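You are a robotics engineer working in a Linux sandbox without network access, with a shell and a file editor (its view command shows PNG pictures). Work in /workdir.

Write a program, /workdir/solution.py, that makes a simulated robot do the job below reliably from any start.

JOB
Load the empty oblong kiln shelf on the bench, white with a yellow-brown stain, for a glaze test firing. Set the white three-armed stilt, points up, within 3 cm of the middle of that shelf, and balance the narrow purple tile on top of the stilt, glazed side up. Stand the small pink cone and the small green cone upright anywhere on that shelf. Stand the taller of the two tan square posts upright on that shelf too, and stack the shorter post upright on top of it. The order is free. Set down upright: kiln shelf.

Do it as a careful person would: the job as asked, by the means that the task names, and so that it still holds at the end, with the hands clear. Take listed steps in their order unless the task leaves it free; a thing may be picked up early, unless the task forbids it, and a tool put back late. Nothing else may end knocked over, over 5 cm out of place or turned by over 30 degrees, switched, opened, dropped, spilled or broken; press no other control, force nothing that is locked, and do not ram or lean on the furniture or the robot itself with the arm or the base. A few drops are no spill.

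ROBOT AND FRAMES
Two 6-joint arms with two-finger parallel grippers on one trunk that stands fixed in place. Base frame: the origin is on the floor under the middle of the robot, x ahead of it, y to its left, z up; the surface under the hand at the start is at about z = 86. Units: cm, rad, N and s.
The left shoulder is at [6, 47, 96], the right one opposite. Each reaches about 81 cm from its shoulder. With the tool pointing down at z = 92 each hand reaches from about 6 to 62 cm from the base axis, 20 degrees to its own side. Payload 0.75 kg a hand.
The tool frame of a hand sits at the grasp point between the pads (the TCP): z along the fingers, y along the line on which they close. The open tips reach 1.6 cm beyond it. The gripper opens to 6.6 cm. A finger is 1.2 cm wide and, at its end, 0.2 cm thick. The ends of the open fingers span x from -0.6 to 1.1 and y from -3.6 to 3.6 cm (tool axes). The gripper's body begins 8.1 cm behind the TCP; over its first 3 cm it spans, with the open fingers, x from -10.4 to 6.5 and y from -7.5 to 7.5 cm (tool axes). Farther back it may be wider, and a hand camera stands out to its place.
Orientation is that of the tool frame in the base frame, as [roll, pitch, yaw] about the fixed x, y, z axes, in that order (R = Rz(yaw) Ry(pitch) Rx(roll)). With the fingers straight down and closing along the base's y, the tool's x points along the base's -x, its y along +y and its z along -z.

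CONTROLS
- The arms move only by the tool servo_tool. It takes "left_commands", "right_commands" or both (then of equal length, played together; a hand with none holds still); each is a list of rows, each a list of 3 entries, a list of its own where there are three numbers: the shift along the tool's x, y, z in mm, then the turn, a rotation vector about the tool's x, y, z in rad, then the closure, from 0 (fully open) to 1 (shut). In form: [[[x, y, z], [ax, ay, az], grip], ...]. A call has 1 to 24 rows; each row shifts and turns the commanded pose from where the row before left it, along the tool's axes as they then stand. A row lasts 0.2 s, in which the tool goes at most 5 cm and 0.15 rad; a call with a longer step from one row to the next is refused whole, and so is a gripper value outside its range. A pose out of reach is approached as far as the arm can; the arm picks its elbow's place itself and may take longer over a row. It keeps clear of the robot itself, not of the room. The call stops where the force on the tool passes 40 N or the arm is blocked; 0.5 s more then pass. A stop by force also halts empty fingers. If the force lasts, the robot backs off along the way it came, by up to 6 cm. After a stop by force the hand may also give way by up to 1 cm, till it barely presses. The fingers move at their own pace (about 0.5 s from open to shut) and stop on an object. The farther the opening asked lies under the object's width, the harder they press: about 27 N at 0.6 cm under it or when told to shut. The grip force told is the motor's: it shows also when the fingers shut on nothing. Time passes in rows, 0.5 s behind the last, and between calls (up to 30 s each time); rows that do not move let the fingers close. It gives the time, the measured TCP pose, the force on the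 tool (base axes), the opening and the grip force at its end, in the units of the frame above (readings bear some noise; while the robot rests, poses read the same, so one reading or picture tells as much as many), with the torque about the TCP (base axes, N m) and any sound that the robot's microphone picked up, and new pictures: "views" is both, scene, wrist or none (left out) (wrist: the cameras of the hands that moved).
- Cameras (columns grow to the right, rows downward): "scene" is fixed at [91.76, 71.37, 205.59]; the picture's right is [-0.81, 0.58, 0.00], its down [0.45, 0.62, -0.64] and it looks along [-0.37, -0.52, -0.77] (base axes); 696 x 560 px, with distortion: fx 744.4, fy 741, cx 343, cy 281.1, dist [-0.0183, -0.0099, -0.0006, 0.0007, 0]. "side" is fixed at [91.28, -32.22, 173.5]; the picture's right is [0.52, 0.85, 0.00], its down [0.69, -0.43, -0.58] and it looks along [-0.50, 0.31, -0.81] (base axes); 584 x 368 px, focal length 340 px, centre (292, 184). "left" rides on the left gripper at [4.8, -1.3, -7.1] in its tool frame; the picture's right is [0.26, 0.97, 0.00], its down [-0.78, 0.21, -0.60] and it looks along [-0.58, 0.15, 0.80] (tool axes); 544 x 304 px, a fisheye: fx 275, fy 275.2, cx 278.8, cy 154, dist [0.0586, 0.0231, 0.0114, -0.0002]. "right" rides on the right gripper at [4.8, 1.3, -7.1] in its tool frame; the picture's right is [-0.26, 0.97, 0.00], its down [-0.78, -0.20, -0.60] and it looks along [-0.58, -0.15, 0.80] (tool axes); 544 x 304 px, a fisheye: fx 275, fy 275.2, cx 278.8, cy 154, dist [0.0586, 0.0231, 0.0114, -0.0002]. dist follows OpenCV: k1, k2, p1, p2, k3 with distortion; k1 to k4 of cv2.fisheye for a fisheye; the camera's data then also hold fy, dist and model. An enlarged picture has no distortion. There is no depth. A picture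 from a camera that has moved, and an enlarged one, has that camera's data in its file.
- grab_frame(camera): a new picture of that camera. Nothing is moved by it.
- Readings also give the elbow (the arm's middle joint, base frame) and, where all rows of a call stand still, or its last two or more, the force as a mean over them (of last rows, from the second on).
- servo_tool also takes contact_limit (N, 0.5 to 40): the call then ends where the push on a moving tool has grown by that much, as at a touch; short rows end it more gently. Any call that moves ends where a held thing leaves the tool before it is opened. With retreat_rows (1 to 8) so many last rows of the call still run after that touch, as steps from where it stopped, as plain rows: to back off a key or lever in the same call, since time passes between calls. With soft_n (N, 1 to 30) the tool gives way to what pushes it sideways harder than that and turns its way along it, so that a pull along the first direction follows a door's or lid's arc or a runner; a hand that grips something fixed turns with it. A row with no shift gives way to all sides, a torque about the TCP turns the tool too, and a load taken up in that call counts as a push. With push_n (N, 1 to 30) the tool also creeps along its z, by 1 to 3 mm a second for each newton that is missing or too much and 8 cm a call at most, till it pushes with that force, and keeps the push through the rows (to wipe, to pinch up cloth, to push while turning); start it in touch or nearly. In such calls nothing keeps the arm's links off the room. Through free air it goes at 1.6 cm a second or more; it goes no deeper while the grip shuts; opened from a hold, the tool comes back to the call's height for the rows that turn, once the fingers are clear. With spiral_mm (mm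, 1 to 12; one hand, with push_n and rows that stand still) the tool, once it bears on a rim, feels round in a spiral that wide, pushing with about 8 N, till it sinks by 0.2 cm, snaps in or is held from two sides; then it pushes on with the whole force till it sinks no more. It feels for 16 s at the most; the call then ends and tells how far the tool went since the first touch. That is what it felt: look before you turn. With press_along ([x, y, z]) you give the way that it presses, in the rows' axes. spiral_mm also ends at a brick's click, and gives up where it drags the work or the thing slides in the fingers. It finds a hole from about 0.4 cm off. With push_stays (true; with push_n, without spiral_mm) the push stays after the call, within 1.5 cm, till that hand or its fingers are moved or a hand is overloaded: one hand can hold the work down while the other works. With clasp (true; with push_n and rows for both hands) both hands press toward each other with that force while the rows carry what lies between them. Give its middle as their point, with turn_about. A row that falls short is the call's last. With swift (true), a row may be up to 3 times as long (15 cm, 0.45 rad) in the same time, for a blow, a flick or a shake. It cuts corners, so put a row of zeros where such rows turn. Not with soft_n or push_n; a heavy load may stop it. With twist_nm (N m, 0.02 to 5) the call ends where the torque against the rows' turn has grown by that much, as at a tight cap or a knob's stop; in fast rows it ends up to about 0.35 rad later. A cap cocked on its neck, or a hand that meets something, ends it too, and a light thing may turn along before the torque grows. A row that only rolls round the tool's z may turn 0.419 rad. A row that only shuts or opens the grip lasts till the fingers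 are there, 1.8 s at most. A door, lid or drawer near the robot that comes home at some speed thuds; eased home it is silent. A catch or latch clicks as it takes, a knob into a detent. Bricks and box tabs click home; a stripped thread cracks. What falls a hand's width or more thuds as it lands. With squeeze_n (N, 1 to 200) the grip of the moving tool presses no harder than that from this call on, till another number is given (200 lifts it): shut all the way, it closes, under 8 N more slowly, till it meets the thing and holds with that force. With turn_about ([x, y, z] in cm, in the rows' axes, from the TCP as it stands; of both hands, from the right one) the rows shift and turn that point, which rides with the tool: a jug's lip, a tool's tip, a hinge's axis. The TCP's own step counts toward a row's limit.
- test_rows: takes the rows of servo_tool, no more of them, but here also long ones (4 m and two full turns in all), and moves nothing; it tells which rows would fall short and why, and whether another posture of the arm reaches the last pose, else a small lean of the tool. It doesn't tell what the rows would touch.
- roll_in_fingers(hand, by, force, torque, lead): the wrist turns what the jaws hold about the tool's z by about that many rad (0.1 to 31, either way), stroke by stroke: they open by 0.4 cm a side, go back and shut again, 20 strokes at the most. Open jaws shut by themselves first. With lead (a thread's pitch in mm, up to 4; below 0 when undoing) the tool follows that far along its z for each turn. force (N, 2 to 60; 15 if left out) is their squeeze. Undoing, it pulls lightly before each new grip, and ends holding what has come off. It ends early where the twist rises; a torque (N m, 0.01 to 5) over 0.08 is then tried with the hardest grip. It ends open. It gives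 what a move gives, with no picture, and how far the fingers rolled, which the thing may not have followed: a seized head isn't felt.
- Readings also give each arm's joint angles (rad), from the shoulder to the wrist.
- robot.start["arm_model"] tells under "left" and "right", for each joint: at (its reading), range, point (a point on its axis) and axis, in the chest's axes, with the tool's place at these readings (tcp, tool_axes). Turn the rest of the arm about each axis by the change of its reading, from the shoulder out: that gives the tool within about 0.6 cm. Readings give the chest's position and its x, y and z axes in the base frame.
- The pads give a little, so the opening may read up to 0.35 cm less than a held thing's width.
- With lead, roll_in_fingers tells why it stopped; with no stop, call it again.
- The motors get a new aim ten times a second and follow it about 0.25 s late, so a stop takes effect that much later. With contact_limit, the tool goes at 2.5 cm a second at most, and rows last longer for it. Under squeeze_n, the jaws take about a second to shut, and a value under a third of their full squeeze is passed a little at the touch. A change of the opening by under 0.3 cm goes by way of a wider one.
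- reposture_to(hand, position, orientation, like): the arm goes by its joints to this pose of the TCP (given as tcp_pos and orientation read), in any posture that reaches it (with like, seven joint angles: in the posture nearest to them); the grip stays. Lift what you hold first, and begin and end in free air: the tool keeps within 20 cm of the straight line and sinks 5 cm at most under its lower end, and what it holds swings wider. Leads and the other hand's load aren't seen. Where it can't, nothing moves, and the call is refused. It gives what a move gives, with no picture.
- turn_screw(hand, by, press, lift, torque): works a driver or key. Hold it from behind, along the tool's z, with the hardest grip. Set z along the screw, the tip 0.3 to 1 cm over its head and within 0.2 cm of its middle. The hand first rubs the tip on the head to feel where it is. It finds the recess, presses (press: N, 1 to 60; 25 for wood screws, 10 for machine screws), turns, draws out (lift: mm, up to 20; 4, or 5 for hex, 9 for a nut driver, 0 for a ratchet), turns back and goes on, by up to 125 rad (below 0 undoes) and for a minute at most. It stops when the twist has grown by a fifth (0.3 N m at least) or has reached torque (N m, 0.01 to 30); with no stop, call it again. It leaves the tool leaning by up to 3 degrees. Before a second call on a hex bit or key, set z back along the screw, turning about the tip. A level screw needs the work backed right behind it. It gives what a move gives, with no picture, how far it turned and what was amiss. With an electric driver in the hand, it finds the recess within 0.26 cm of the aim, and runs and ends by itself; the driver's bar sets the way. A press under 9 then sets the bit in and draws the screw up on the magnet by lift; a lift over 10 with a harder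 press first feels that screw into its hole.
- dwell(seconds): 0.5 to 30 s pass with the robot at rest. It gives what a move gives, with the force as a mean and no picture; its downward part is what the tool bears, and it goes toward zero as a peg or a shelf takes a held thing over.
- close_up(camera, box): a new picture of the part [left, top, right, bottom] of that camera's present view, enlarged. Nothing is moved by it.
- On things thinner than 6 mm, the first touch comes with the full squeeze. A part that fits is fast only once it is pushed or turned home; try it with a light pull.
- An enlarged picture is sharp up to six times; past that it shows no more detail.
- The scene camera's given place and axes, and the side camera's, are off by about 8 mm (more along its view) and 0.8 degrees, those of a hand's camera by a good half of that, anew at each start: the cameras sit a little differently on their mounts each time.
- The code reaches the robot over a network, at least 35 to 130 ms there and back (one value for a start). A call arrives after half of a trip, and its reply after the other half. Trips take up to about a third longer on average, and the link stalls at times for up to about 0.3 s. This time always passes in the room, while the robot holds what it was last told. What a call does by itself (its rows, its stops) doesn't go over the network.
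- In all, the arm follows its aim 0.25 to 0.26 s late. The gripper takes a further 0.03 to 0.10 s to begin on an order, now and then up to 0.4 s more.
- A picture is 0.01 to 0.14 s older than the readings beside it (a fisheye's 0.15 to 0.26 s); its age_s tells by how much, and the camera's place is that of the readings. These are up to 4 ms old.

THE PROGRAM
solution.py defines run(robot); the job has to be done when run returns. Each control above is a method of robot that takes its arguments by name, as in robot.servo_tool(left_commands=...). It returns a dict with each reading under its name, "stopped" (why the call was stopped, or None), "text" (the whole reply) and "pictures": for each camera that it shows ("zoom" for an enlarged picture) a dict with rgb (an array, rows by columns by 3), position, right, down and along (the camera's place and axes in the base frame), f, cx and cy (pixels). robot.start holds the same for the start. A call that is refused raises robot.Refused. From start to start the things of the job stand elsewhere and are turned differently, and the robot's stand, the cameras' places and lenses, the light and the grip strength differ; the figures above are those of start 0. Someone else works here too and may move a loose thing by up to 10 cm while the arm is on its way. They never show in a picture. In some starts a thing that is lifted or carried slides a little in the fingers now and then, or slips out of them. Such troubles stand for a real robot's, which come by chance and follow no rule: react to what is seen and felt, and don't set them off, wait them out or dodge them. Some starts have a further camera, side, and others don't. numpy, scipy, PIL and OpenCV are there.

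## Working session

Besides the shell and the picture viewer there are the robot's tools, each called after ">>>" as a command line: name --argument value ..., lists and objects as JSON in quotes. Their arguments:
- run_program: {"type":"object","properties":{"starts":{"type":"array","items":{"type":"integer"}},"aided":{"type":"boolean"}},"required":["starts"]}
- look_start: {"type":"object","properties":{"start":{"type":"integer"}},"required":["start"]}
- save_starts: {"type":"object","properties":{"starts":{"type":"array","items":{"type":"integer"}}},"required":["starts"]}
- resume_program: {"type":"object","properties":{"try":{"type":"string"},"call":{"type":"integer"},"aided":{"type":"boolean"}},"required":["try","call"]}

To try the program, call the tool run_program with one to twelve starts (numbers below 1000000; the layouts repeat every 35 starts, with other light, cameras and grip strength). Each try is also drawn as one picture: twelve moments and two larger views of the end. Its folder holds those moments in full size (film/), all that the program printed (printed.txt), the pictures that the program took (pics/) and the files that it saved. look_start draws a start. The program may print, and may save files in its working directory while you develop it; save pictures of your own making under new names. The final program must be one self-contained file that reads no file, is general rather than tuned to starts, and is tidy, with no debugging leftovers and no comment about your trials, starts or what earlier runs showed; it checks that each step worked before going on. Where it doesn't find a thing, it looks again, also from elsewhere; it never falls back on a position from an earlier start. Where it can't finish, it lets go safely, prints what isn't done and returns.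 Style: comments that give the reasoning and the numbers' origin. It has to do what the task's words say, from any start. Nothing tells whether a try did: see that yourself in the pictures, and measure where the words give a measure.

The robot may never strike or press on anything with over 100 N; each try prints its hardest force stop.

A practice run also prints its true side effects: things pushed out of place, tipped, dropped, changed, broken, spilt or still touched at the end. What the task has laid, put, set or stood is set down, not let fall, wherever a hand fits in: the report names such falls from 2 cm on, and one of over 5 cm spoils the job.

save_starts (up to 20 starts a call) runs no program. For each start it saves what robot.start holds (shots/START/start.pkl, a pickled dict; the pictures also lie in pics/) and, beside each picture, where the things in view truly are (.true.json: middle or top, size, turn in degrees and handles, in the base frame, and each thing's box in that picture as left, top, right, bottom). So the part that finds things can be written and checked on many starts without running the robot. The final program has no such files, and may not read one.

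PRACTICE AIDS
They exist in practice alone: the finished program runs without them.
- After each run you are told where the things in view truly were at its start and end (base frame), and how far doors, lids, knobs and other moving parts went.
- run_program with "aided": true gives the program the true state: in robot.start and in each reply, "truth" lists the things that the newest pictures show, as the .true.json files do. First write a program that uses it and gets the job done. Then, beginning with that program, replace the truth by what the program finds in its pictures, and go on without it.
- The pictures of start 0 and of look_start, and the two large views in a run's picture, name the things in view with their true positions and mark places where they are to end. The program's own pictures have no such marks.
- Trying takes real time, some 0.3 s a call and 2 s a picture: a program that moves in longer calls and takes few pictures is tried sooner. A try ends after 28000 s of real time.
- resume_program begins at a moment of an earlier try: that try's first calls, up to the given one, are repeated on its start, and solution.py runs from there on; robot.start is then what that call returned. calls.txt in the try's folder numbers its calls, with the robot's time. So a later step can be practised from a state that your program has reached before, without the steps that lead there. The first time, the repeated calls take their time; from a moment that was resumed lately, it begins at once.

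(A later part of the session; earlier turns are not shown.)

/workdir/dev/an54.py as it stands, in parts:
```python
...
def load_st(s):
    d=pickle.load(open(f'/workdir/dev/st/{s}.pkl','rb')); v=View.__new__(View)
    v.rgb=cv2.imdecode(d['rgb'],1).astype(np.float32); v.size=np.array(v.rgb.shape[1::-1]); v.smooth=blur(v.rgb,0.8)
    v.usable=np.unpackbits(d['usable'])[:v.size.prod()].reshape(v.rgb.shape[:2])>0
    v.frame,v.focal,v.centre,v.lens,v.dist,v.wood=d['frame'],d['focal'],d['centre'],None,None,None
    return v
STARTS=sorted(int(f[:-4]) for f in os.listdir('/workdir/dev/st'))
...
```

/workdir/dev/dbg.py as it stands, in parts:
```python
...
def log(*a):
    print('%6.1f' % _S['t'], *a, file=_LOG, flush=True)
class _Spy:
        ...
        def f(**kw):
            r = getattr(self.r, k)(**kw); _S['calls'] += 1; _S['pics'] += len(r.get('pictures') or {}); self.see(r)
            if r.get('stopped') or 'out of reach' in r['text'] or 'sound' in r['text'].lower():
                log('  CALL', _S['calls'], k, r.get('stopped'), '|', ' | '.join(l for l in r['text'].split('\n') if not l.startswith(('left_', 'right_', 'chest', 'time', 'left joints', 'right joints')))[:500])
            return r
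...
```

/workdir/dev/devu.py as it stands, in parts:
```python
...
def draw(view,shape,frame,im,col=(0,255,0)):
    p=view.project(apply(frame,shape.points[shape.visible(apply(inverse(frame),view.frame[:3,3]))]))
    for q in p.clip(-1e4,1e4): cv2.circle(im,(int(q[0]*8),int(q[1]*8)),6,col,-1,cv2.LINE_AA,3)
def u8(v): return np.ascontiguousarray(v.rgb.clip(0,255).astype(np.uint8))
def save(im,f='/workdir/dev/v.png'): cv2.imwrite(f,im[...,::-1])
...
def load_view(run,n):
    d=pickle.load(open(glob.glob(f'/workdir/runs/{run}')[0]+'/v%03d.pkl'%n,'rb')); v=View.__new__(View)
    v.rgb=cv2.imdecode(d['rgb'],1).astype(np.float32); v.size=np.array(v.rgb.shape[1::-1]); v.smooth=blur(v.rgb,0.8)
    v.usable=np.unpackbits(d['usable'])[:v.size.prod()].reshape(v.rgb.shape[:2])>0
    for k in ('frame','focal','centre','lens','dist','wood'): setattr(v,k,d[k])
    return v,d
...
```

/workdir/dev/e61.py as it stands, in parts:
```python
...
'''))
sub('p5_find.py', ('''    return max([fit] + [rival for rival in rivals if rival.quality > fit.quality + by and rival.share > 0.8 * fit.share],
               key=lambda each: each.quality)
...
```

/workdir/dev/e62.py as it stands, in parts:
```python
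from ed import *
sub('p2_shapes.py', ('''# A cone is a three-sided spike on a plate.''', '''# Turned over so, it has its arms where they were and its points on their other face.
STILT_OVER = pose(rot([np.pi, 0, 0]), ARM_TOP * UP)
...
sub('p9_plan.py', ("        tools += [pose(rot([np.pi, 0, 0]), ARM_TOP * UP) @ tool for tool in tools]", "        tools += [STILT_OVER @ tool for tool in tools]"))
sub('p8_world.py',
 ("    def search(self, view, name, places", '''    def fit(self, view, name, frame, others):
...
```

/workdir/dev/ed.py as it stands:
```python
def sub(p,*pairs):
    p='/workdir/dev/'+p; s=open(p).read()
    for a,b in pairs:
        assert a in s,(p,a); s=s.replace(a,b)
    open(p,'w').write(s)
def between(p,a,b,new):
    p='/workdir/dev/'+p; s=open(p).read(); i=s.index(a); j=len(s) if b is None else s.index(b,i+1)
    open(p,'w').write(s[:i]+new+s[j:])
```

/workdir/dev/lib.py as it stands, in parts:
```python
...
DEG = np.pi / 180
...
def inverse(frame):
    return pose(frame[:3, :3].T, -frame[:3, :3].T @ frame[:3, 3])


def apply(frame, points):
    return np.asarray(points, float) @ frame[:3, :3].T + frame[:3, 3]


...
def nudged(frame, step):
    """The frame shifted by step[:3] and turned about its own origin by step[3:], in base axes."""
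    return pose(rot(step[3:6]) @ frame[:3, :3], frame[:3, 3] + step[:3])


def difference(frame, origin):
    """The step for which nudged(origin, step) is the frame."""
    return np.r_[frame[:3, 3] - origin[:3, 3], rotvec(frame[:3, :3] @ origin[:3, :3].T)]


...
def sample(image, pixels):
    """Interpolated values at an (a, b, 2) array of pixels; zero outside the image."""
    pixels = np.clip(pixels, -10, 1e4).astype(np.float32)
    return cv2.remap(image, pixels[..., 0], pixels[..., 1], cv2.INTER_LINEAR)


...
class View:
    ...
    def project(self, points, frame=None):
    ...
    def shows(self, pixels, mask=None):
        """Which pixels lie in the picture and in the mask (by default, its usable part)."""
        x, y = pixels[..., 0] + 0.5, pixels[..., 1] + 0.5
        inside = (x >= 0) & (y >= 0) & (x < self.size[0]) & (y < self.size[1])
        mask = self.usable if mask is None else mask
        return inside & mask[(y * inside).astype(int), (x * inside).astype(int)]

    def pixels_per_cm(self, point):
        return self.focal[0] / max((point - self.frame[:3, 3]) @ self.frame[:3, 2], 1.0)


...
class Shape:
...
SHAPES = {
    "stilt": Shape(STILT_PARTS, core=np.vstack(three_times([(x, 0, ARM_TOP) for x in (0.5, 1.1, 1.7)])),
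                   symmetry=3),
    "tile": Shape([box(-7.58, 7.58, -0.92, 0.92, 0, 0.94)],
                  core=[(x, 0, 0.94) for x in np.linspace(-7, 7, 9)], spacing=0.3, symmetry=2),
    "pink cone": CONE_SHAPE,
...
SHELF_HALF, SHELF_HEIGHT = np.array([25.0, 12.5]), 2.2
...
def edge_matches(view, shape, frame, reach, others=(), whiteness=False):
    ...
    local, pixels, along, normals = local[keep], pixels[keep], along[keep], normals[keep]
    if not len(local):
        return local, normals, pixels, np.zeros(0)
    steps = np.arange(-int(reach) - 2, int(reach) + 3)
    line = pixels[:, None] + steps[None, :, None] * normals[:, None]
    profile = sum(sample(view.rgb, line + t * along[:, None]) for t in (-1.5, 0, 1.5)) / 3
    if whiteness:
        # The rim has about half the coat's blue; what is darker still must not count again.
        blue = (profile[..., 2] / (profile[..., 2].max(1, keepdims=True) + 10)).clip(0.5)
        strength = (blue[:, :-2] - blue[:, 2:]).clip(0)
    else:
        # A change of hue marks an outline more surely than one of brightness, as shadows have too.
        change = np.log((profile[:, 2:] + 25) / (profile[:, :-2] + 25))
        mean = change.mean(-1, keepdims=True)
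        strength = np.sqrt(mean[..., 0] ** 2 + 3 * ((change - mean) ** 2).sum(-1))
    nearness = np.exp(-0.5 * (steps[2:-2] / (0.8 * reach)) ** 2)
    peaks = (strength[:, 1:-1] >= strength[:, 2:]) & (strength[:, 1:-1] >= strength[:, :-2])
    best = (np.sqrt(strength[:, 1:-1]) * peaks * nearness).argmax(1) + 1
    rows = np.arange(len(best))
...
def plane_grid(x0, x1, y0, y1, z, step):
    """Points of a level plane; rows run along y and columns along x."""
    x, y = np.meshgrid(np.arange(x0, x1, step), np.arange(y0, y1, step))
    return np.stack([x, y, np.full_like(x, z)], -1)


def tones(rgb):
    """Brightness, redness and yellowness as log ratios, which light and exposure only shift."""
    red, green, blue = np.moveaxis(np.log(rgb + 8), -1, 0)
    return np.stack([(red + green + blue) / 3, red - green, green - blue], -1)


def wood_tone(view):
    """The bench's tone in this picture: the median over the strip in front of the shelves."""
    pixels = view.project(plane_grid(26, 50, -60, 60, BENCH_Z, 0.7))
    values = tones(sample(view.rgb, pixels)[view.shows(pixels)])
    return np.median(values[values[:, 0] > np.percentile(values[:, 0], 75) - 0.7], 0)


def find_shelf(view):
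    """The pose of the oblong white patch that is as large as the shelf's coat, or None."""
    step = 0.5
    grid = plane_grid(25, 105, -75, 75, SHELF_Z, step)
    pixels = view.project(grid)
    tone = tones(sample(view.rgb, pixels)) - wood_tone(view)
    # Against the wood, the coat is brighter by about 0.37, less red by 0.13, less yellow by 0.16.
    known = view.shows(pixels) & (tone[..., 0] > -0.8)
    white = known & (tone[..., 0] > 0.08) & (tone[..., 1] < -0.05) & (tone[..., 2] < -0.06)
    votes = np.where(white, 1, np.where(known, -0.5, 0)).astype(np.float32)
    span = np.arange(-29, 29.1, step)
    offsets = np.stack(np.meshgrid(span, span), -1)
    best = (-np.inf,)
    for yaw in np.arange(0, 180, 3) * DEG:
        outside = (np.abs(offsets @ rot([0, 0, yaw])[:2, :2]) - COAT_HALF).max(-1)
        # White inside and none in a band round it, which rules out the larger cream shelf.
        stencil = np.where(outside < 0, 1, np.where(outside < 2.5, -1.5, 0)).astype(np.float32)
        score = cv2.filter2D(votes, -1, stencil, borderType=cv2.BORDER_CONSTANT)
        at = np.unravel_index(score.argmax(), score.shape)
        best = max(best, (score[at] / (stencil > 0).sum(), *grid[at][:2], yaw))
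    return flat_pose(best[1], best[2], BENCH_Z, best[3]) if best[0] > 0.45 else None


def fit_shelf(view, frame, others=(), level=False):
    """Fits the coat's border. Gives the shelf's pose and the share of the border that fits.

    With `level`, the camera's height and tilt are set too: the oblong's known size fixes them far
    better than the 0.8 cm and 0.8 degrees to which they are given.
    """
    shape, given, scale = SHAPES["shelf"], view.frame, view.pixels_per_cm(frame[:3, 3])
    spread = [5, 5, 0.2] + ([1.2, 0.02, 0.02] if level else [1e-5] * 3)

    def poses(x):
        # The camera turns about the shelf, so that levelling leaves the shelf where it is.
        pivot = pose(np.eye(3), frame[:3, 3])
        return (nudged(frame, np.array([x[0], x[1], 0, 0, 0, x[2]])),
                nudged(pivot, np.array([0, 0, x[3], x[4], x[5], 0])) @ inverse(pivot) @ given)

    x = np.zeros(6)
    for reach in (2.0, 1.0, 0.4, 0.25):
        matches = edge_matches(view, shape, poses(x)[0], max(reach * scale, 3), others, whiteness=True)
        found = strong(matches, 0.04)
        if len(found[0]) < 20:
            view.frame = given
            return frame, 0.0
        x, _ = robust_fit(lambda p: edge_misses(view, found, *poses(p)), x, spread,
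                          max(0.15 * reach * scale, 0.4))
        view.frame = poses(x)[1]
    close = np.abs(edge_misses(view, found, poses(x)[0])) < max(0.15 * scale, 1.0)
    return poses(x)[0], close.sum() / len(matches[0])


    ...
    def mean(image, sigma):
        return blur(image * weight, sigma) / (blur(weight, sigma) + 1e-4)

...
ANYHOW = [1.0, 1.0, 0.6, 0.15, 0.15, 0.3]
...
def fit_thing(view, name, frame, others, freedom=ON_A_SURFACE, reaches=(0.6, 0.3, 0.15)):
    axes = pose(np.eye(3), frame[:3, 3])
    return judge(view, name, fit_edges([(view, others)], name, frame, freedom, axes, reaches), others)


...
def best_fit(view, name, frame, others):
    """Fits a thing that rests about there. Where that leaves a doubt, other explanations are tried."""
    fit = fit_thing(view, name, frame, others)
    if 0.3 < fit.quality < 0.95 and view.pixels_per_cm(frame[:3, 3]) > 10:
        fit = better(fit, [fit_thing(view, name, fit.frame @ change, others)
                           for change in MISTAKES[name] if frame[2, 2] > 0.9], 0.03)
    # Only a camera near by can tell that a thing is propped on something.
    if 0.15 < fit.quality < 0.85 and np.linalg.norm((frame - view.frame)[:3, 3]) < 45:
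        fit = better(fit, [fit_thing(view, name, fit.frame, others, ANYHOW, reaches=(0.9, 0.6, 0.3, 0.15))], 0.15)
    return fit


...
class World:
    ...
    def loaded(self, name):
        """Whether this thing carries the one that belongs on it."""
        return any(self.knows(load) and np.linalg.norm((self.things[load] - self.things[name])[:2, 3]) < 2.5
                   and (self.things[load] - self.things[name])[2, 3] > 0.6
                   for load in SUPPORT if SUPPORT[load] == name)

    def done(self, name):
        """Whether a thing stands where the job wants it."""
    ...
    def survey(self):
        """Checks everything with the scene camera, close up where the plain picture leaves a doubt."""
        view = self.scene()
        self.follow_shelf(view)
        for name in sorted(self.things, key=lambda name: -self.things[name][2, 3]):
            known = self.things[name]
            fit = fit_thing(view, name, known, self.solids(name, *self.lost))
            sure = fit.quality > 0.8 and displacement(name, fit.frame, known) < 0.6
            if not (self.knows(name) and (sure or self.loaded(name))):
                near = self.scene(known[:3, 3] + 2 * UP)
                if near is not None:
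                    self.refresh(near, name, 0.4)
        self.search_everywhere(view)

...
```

View /workdir/dev/v.png

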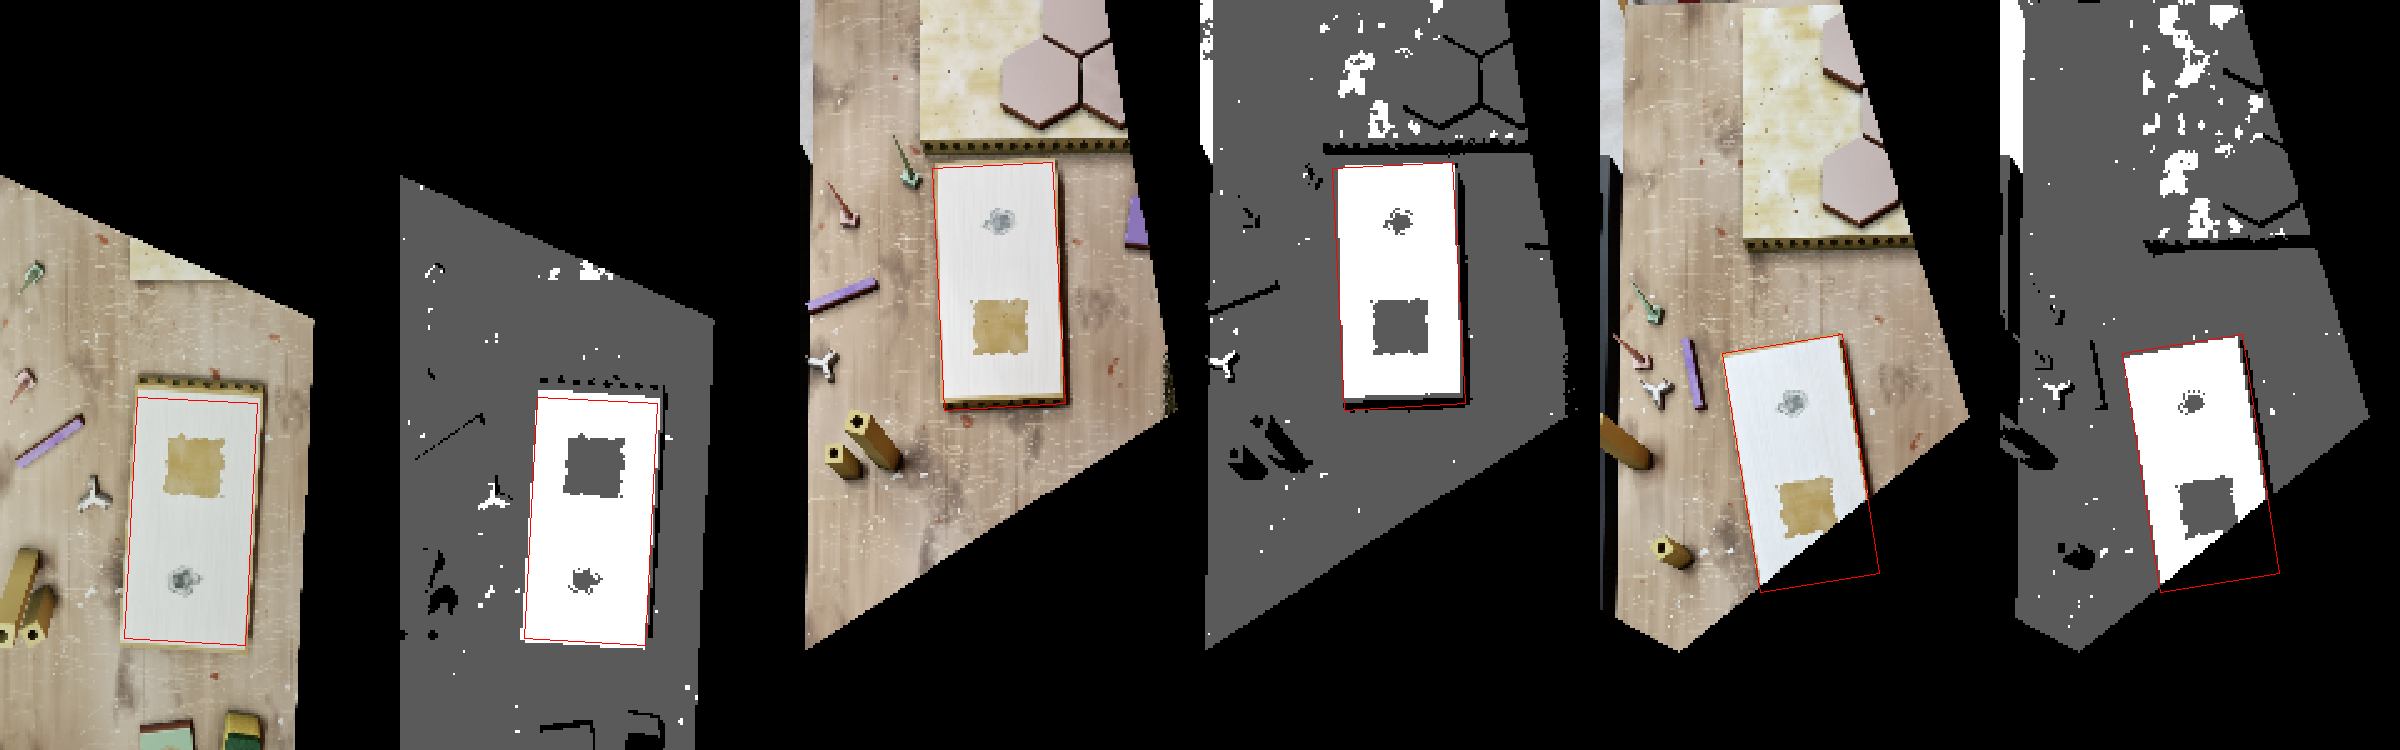

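```bash
cd /workdir/dev; cp lib.py lib_old.py; cat > e63.py <<'E'
from ed import *
sub('p2_shapes.py',('''        blue = (profile[..., 2] / (profile[..., 2].max(1, keepdims=True) + 10)).clip(0.5)
        strength = (blue[:, :-2] - blue[:, 2:]).clip(0)
''','''        white = profile[..., 2].max(1, keepdims=True)
        blue = (profile[..., 2] / (white + 10)).clip(0.5)
        strength = (blue[:, :-2] - blue[:, 2:]).clip(0) * (white > 0.75 * np.median(white))
'''))
sub('p3_shelf.py',('''    x = np.zeros(6)
    for reach in (2.0, 1.0, 0.4, 0.25):
''','''    # Before it is levelled, the camera may show the oblong 4 cm too long or too short.
    x = np.zeros(6)
    for reach in (4.0, 3.0) * level + (2.0, 1.0, 0.4, 0.25):
'''))
E
python e63.py; sh build.sh dev/dbg.py; cat > an55.py <<'E'
from an54 import *
import lib_old
rng=np.random.default_rng(1); bad={'old':0,'new':0}; n=0
for s in STARTS[int(sys.argv[1])::2]:
    v=load_st(s); g=v.frame.copy(); f,share=fit_shelf(v,find_shelf(v),level=True); true=v.frame.copy(); rel=inverse(true)@f
    out=[]
    for k in range(5):
        given=nudged(true,rng.normal(size=6)*[0.8,0.8,1.0,0.8*DEG,0.8*DEG,0.8*DEG]) if k else g
        v.frame=given; r=find_shelf(v); n+=1
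        if r is None: out.append('NONE'); continue
        e=[]
        for key,fit in (('old',lib_old.fit_shelf),('new',fit_shelf)):
            v.frame=given; f2,sh=fit(v,r,level=True)
            px=v.project(apply(f2,SHAPES['shelf'].corners)); px0=v.project(apply(f,SHAPES['shelf'].corners),true)
            err=max(np.linalg.norm(px0-p,axis=1).min() for p in px)/v.pixels_per_cm(f[:3,3]); bad[key]+=err>0.25; e.append(err)
        out.append('%.2f/%.2f'%tuple(e))
    if any(o=='NONE' or max(map(float,o.split('/')))>0.15 for o in out): print(s,*out,flush=True)
print(bad,n)
E
(OMP_NUM_THREADS=1 timeout 560 python an55.py 0 > o1.txt 2>&1 &  OMP_NUM_THREADS=1 timeout 560 python an55.py 1 > o2.txt 2>&1; wait); cat o1.txt o2.txt
```

```text
2147 0.01/0.00 0.01/0.00 1.23/0.00 0.00/0.00 0.01/0.00
2295 0.00/0.00 0.00/0.00 0.00/0.00 0.00/0.00 0.83/0.00
2591 0.00/0.00 0.00/0.00 0.00/0.00 4.38/0.00 0.00/0.00
{'old': np.int64(3), 'new': np.int64(0)} 145
1222 0.00/0.00 0.00/0.00 0.00/0.00 0.00/0.00 4.44/0.00
1888 0.00/0.00 0.00/0.00 0.00/0.00 0.94/0.00 0.00/0.00
2554 0.90/0.00 0.00/0.00 0.90/0.00 0.90/0.00 0.00/0.00
{'old': np.int64(5), 'new': np.int64(0)} 145
```

```bash
cd /workdir/dev; cat > an56.py <<'E'
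from an54 import *
rows=[]
for s in STARTS:
    v=load_st(s); r=find_shelf(v); f,share=fit_shelf(v,r,level=True)
    t=tones(sample(v.rgb,v.project(apply(f,plane_grid(-23,23,-11,11,SHELF_HEIGHT,0.5)))))-wood_tone(v)
    seen=v.shows(v.project(apply(f,plane_grid(-23,23,-11,11,SHELF_HEIGHT,0.5)))); t=t[seen]
    w=(t[...,0]>0.08)&(t[...,1]<-0.05)&(t[...,2]<-0.06)
    rows.append((w.mean()*seen.mean(),s,np.median(t,0),w.mean(),seen.mean()))
for r in sorted(rows,key=lambda r:r[0])[:14]: print('%.2f'%r[0],r[1],r[2],'%.2f %.2f'%r[3:])
m=np.array([r[2] for r in rows]); print(m.min(0),m.mean(0),m.max(0),m.std(0))
E
OMP_NUM_THREADS=1 timeout 560 python an56.py
```

```text
0.75 2332 [ 0.3  -0.11 -0.15] 0.85 0.88
0.80 2369 [ 0.25 -0.1  -0.15] 0.86 0.93
0.84 2480 [ 0.29 -0.1  -0.14] 0.86 0.97
0.84 2147 [ 0.26 -0.08 -0.11] 0.84 1.00
0.84 1185 [ 0.3  -0.1  -0.11] 0.86 0.98
0.85 364 [ 0.26 -0.09 -0.13] 0.87 0.98
0.86 1666 [ 0.25 -0.11 -0.13] 0.86 0.99
0.86 1444 [ 0.26 -0.09 -0.11] 0.86 1.00
0.86 1814 [ 0.23 -0.09 -0.13] 0.86 1.00
0.86 2517 [ 0.28 -0.1  -0.12] 0.86 1.00
0.86 1333 [ 0.25 -0.1  -0.12] 0.86 1.00
0.86 1555 [ 0.25 -0.09 -0.12] 0.86 1.00
0.86 2739 [ 0.27 -0.11 -0.15] 0.86 1.00
0.86 1370 [ 0.28 -0.1  -0.12] 0.86 1.00
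[ 0.22 -0.13 -0.19] [ 0.28 -0.1  -0.14] [ 0.34 -0.08 -0.1 ] [0.03 0.01 0.02]
```

```bash
cd /workdir; python - <<'E'
import glob,re
for f in sorted(glob.glob('runs/02[345]_*/log.txt')+glob.glob('runs/018_*/log.txt')):
    for l in open(f):
        m=re.match(r'\s*([\d.]+)\s+check (.*?) True q([\d.]+) s([\d.]+) \[(.*?)\] \[(.*?)\]',l)
        if m:
            a=list(map(float,m.group(6).split()))
            if 1.5<(a[0]**2+a[1]**2)**.5<40: print(f.split('/')[1],l.strip()[:110])
E
```

```text
018_start2036 343.9    check green cone True q0.99 s1.00 [0.34 0.41 0.04] [ 1.33 -1.42  3.28]
024_start1037 169.7    check stilt True q0.87 s0.88 [ 0.06 -1.86 -0.39] [18.25  0.39 -3.57]
024_start1074 163.7    check stilt True q0.72 s0.93 [-1.16 -2.2  -0.9 ] [ 27.53 -27.08   7.78]
024_start1074 255.4    check stilt True q0.82 s1.00 [0.24 0.06 1.11] [-2.69 -2.59 -0.86]
024_start1074 333.7    check stilt True q0.47 s0.96 [ 0.35 -0.25  1.14] [   1.51   -0.84 -120.87]
024_start1185 234.1    check stilt True q0.83 s0.90 [-0.86  0.95 -0.18] [-13.59 -14.89   0.11]
024_start1185 257.9    check stilt True q0.87 s0.77 [-0.03  0.06 -0.06] [-3.52 -2.25 -0.98]
025_start2554 238.3    check stilt True q0.68 s0.31 [ 0.03 -0.45  0.67] [-16.51  -3.57   1.73]
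025_start2554 267.3    check tile True q0.72 s1.00 [-0.06  1.38  0.29] [ 3.42 -0.33  1.22]
025_start2554 280.0    check tile True q0.38 s0.99 [-0.97  1.15 -1.97] [-3.4   0.52 -7.63]
025_start2554 280.0    check stilt True q0.48 s0.93 [-0.    0.33 -0.67] [16.52  3.53 -1.97]
025_start2554 316.6    check stilt True q0.66 s0.59 [ 0.72 -1.45 -0.39] [ -5.6    7.42 -19.24]
025_start2554 518.4    check green cone True q1.00 s1.00 [ 0.47  0.2  -0.71] [ 0.65 -2.04 -0.56]
025_start2554 528.9    check green cone True q0.65 s1.00 [-0.54  0.01  0.71] [-0.64  2.04 -0.23]
025_start2739 603.5    check tall post True q0.99 s0.39 [-1.02 -0.06 -0.06] [-0.38  5.49 -0.07]
025_start2739 658.8    check short post True q0.94 s0.99 [0.02 0.03 0.03] [ 0.9  -2.23 -0.  ]
025_start2739 727.5    check tall post True q0.53 s1.00 [0.89 0.06 0.06] [ 0.36 -5.49 -0.28]
025_start2739 803.7    check tall post True q0.99 s0.39 [-1.   -0.06 -0.05] [-0.33  5.36 -0.09]
025_start2739 859.7    check short post True q0.93 s0.99 [0.02 0.03 0.03] [ 0.73 -2.22 -0.3 ]
025_start2739 891.5    check tall post True q0.95 s0.52 [ 0.47 -0.05  0.12] [-0.48 -2.93 -1.  ]
025_start2739 939.7    check tall post True q0.65 s1.00 [ 0.41  0.1  -0.07] [ 0.73 -2.44  0.74]
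025_start2739 1017.8    check tall post True q0.99 s0.40 [-1.01 -0.07 -0.06] [-0.43  5.44 -0.17]
025_start2739 1071.1    check short post True q0.98 s1.00 [0.04 0.02 0.04] [ 0.65 -2.34  0.09]
025_start2739 1147.2    check tall post True q0.52 s1.00 [0.89 0.11 0.06] [ 0.46 -5.43 -1.65]
025_start2739 1228.0    check tall post True q0.99 s0.39 [-1.06 -0.08 -0.06] [-0.41  5.63  0.53]
025_start2739 1284.6    check short post True q0.94 s1.00 [0.04 0.04 0.03] [ 0.82 -2.28 -0.21]
025_start2739 1317.8    check tall post True q0.96 s0.52 [ 0.51 -0.03  0.13] [-0.27 -3.18 -0.74]
025_start2739 1366.8    check tall post True q0.65 s1.00 [ 0.4   0.09 -0.06] [ 0.64 -2.45  0.67]
025_start2739 1448.8    check tall post True q1.00 s0.37 [-1.03 -0.07 -0.06] [-0.45  5.6  -0.08]
025_start2739 1504.4    check short post True q0.96 s1.00 [0.04 0.02 0.04] [ 0.85 -2.43 -0.18]
025_start2739 1516.0    check tall post True q0.97 s0.47 [ 0.64 -0.12  0.1 ] [-0.62 -3.7  -0.27]
```

```bash
cd /workdir; grep -n -B6 -A3 '^ *603.5 *check tall' runs/025_start2739/log.txt | cut -c1-170
```

```text
328- 602.8       TRUTH short post [ 67.2 -30.1 102.6] y16.0 t1 foot 100.0
329- 602.8   move right [ 67.71 -30.23 102.41] first [-0.13  0.08  0.17] miss [ 0.02 -0.01 -0.13] 0.3 deg calls 4 lead [  4. -10.  10.  -3.  -5.   5.]
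330- 603.5   look right v090 c305 was off [ 0.02 -0.02 -0.04] [ 0.02 -0.02  0.  ] deg sd 0.02 
331- 603.5   scene v091 c306 [ 67.74 -30.23 102.57]
332- 603.5    in hand 0.93/0.74 0.98/0.60 u 0.94/0.71 0.84/0.62 n54 [ 0.04  0.02 -0.08] [ 0.11  0.51 -0.25] gap 3.75 (67.51 -30.29 100.14 y16)
333- 603.5    check green cone True q0.93 s1.00 [-0.01  0.01  0.  ] [ 0.   -0.    0.37] 
334: 603.5    check tall post True q0.99 s0.39 [-1.02 -0.06 -0.06] [-0.38  5.49 -0.07] 
335- 610.9       TRUTH short post [ 67.5 -30.2 102.5] y16.0 t4 foot 99.8
336- 612.0       TRUTH short post [ 67.4 -30.1 102.2] y16.0 t5 foot 99.5
337- 612.0   move right [ 67.99 -30.21 102.24] first [-0.08  0.14 -0.2 ] miss [0.   0.   0.09] 0.3 deg calls 2 lead [ 4. -5.  7. -5. -4.  7.]
```

```bash
cd /workdir/dev; sed -n 320,352p ../runs/025_start2739/log.txt | cut -c1-170; OMP_NUM_THREADS=1 python - <<'E'
from devu import *
v,d=load_view('025_start2739',90); ims=[]
others=[(SHAPES[d['held'][0]],d['held'][1])]
k=d['things']['tall post']; f1=fit_thing(v,'tall post',k,others); f2=fit_thing(v,'tall post',f1.frame,others,ANYHOW,reaches=(0.9,0.6,0.3,0.15))
print(f1[1:],f2[1:],difference(f1.frame,k),difference(f2.frame,k)); print(d['truth']['tall post'])
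for f in (None,f1.frame,f2.frame):
    im=cv2.resize(u8(v),None,fx=1,fy=1)
    if f is not None: draw(v,SHAPES['tall post'],f,im); draw(v,SHAPES['short post'],d['held'][1],im,(255,0,0))
    ims.append(im)
save(cv2.resize(np.hstack(ims),None,fx=1.3,fy=1.3))
E
```

```text
 594.4   scene v089 c299 [ 67.83 -30.48 103.87]
 594.4    in hand 0.96/0.70 0.95/0.62 u 0.92/0.69 0.94/0.61 n4 [-0.01 -0.02  0.02] [-0.15 -0.25  0.41] gap 3.75 (67.71 -30.49 101.40 y15)
 594.4    check green cone True q0.89 s0.95 [-0.  0.  0.] [-0.    0.   -0.45] 
 594.4    check tall post True q0.93 s0.44 [ 0.07  0.05 -0.  ] [-0.    0.    0.92] 
 594.4   move right [ 67.71 -30.23 103.91] first None miss [-0.11  0.25  0.05] 1.0 deg calls 0 lead [ 0.  1. -1. -0.  0.  0.]
 599.3       TRUTH short post [ 67.3 -30.2 102.3] y16.0 t0 foot 99.7
 600.4       TRUTH short post [ 67.2 -30.  102.2] y16.0 t1 foot 99.6
 601.6       TRUTH short post [ 67.3 -30.2 102.3] y16.0 t1 foot 99.7
 602.8       TRUTH short post [ 67.2 -30.1 102.6] y16.0 t1 foot 100.0
 602.8   move right [ 67.71 -30.23 102.41] first [-0.13  0.08  0.17] miss [ 0.02 -0.01 -0.13] 0.3 deg calls 4 lead [  4. -10.  10.  -3.  -5.   5.]
 603.5   look right v090 c305 was off [ 0.02 -0.02 -0.04] [ 0.02 -0.02  0.  ] deg sd 0.02 
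 603.5   scene v091 c306 [ 67.74 -30.23 102.57]
 603.5    in hand 0.93/0.74 0.98/0.60 u 0.94/0.71 0.84/0.62 n54 [ 0.04  0.02 -0.08] [ 0.11  0.51 -0.25] gap 3.75 (67.51 -30.29 100.14 y16)
 603.5    check green cone True q0.93 s1.00 [-0.01  0.01  0.  ] [ 0.   -0.    0.37] 
 603.5    check tall post True q0.99 s0.39 [-1.02 -0.06 -0.06] [-0.38  5.49 -0.07] 
 610.9       TRUTH short post [ 67.5 -30.2 102.5] y16.0 t4 foot 99.8
 612.0       TRUTH short post [ 67.4 -30.1 102.2] y16.0 t5 foot 99.5
 612.0   move right [ 67.99 -30.21 102.24] first [-0.08  0.14 -0.2 ] miss [0.   0.   0.09] 0.3 deg calls 2 lead [ 4. -5.  7. -5. -4.  7.]
 613.8       TRUTH short post [ 67.5 -30.  101.3] y16.0 t4 foot 98.5
 613.8   move right [ 67.99 -30.21 101.14] first [-0.1  -0.04 -0.05] miss [-0.1  -0.04 -0.05] 0.3 deg calls 1 lead [ 2. -3.  4. -3. -2.  4.]
 615.8       TRUTH short post [ 67.8 -29.9 101. ] y15.0 t2 foot 98.4
 616.9       TRUTH short post [ 67.4 -30.1 101. ] y15.0 t3 foot 98.4
 618.1   move right [ 67.99 -30.21 100.58] first [-0.38 -0.11 -0.32] miss [ 0.12  0.04 -0.33] 0.2 deg calls 3 lead [ 1.  0.  8. -2.  4.  7.]
 619.5   gap 6.2 -> 6.22 c313
 622.5   move right [ 66.07 -30.77 105.97] first [-0.07 -0.06  0.37] miss [-0.07 -0.06  0.37] 0.8 deg calls 1 lead [ 1.  0.  4. -1.  2.  3.]
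 623.2   look right v092 c316 was off [-0.01 -0.    0.02] [ 0.01  0.05 -0.02] deg sd 0.02 
 623.2    check short post True q0.98 s0.97 [ 0.27 -0.04  0.15] [-0.78  0.73 -0.44] 
 623.2    check green cone True q0.93 s1.00 [ 0.01 -0.01  0.  ] [-0.    0.   -0.04] 
 633.2   scene v093 c319
 633.2 PLAN short post 4.3 8s right (67.81 -30.29 98.39 y15 t1.1) -> (43.30 -28.00 86.00 y90) lean 41 at [0.   0.   2.52] c319
 633.2   gap 6.2 -> 6.22 c319
 649.3   look right v094 c323 was off [-0.01 -0.01  0.01] [ 0.02 -0.04  0.02] deg sd 0.02 
 649.3    check short post True q0.97 s0.97 [-0.01 -0.01  0.02] [-0.01 -0.11 -0.29] 
(0.826193712174453, 0.39552238805970147) (0.9805340073292638, 0.41044776119402987) [ 0.02  0.01  0.   -0.    0.   -0.02] [-1.04 -0.06 -0.06 -0.01  0.1  -0.  ]
(305, {'name': 'kiln post', 'centre': [67.1, -30.1, 93.3], 'size': [4.2, 4.2, 10.2], 'yaw': -75.0, 'tilt': 0, 'foot_top_z': [88.2, 98.4]})
```

View /workdir/dev/v.png

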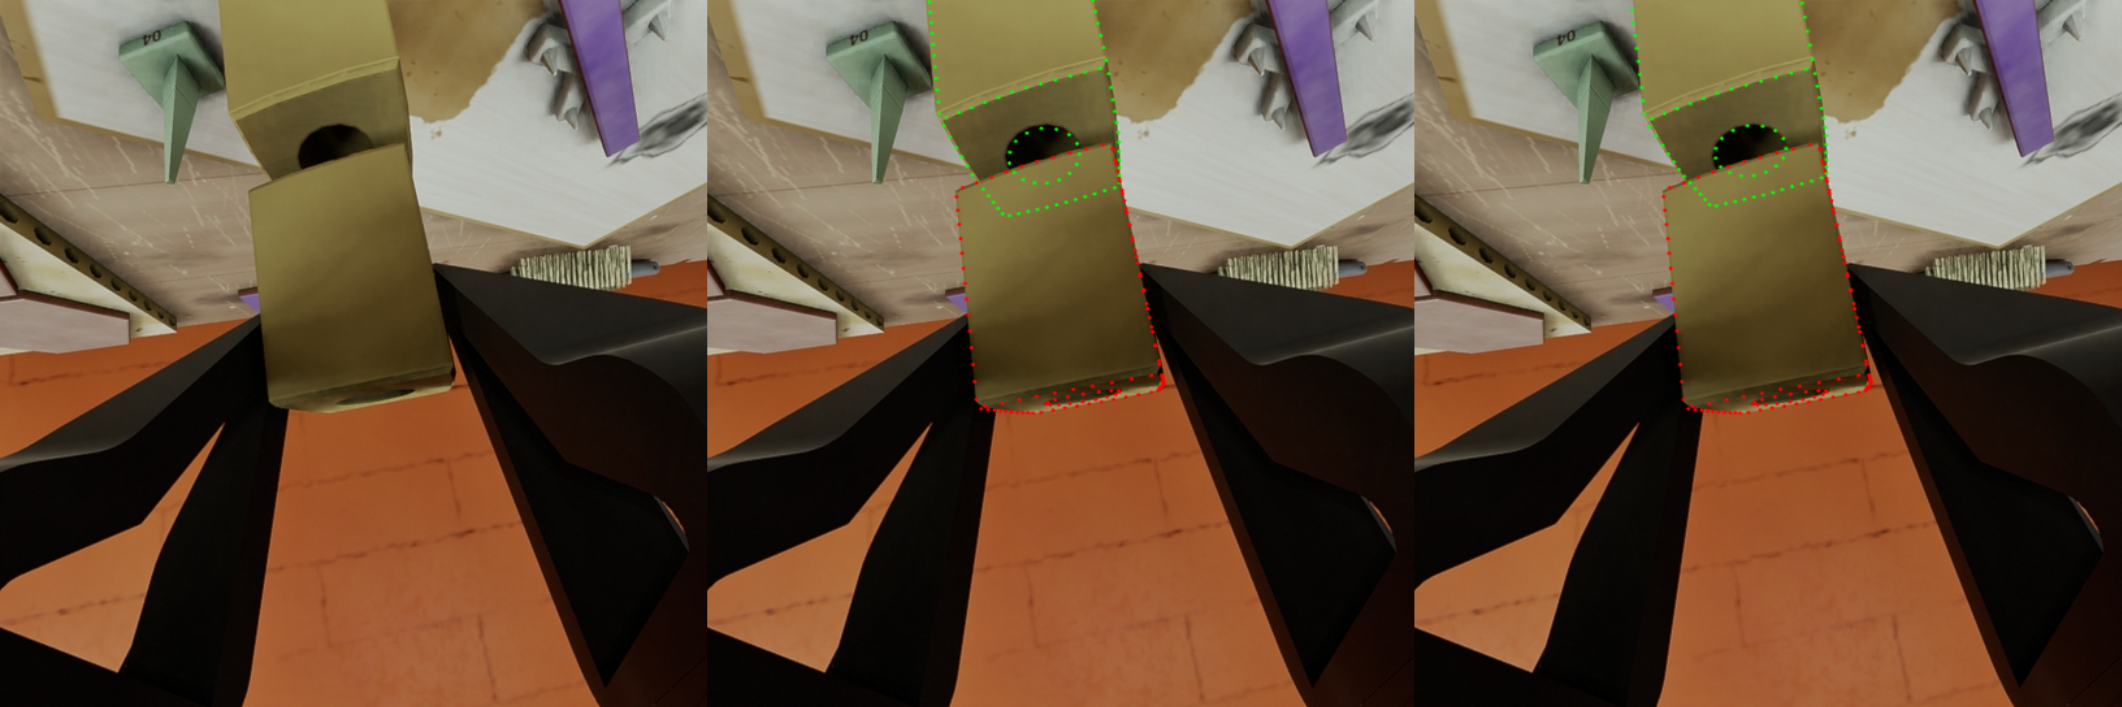

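```bash
cd /workdir/dev; cat > e64.py <<'E'
from ed import *
sub('p5_find.py',('''    # Only a camera near by can tell that a thing is propped on something.
    if 0.15 < fit.quality < 0.85 and np.linalg''','''    # Only a camera near by that sees most of a thing can tell that it is propped on something.
    if 0.15 < fit.quality < 0.8 and fit.share > 0.6 and np.linalg'''))
sub('p8_world.py',('(sure or self.loaded(name))):','(sure or self.loaded(name) and self.done(name))):'))
sub('p3_shelf.py',('''brighter by about 0.37, less red by 0.13, less yellow by 0.16.''','''brighter by about 0.28, less red by 0.10, less yellow by 0.14.'''),
 ('(tone[..., 1] < -0.05) & (tone[..., 2] < -0.06)','(tone[..., 1] < -0.04) & (tone[..., 2] < -0.055)'))
E
python e64.py; sh build.sh dev/dbg.py; awk 'length>120' lib.py; (OMP_NUM_THREADS=1 timeout 560 python an55.py 0 > o1.txt 2>&1 &  OMP_NUM_THREADS=1 timeout 560 python an55.py 1 > o2.txt 2>&1; wait); cat o1.txt o2.txt
```

```text
2147 0.01/0.00 0.01/0.00 1.23/0.00 0.00/0.00 0.01/0.00
2295 0.00/0.00 0.00/0.00 0.00/0.00 0.00/0.00 0.83/0.00
2591 0.00/0.00 0.00/0.00 0.00/0.00 4.38/0.00 0.00/0.00
{'old': np.int64(3), 'new': np.int64(0)} 145
1222 0.00/0.00 0.00/0.00 0.00/0.00 0.00/0.00 4.44/0.00
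2554 0.90/0.00 0.00/0.00 0.90/0.00 0.90/0.00 0.00/0.00
{'old': np.int64(4), 'new': np.int64(0)} 145
```

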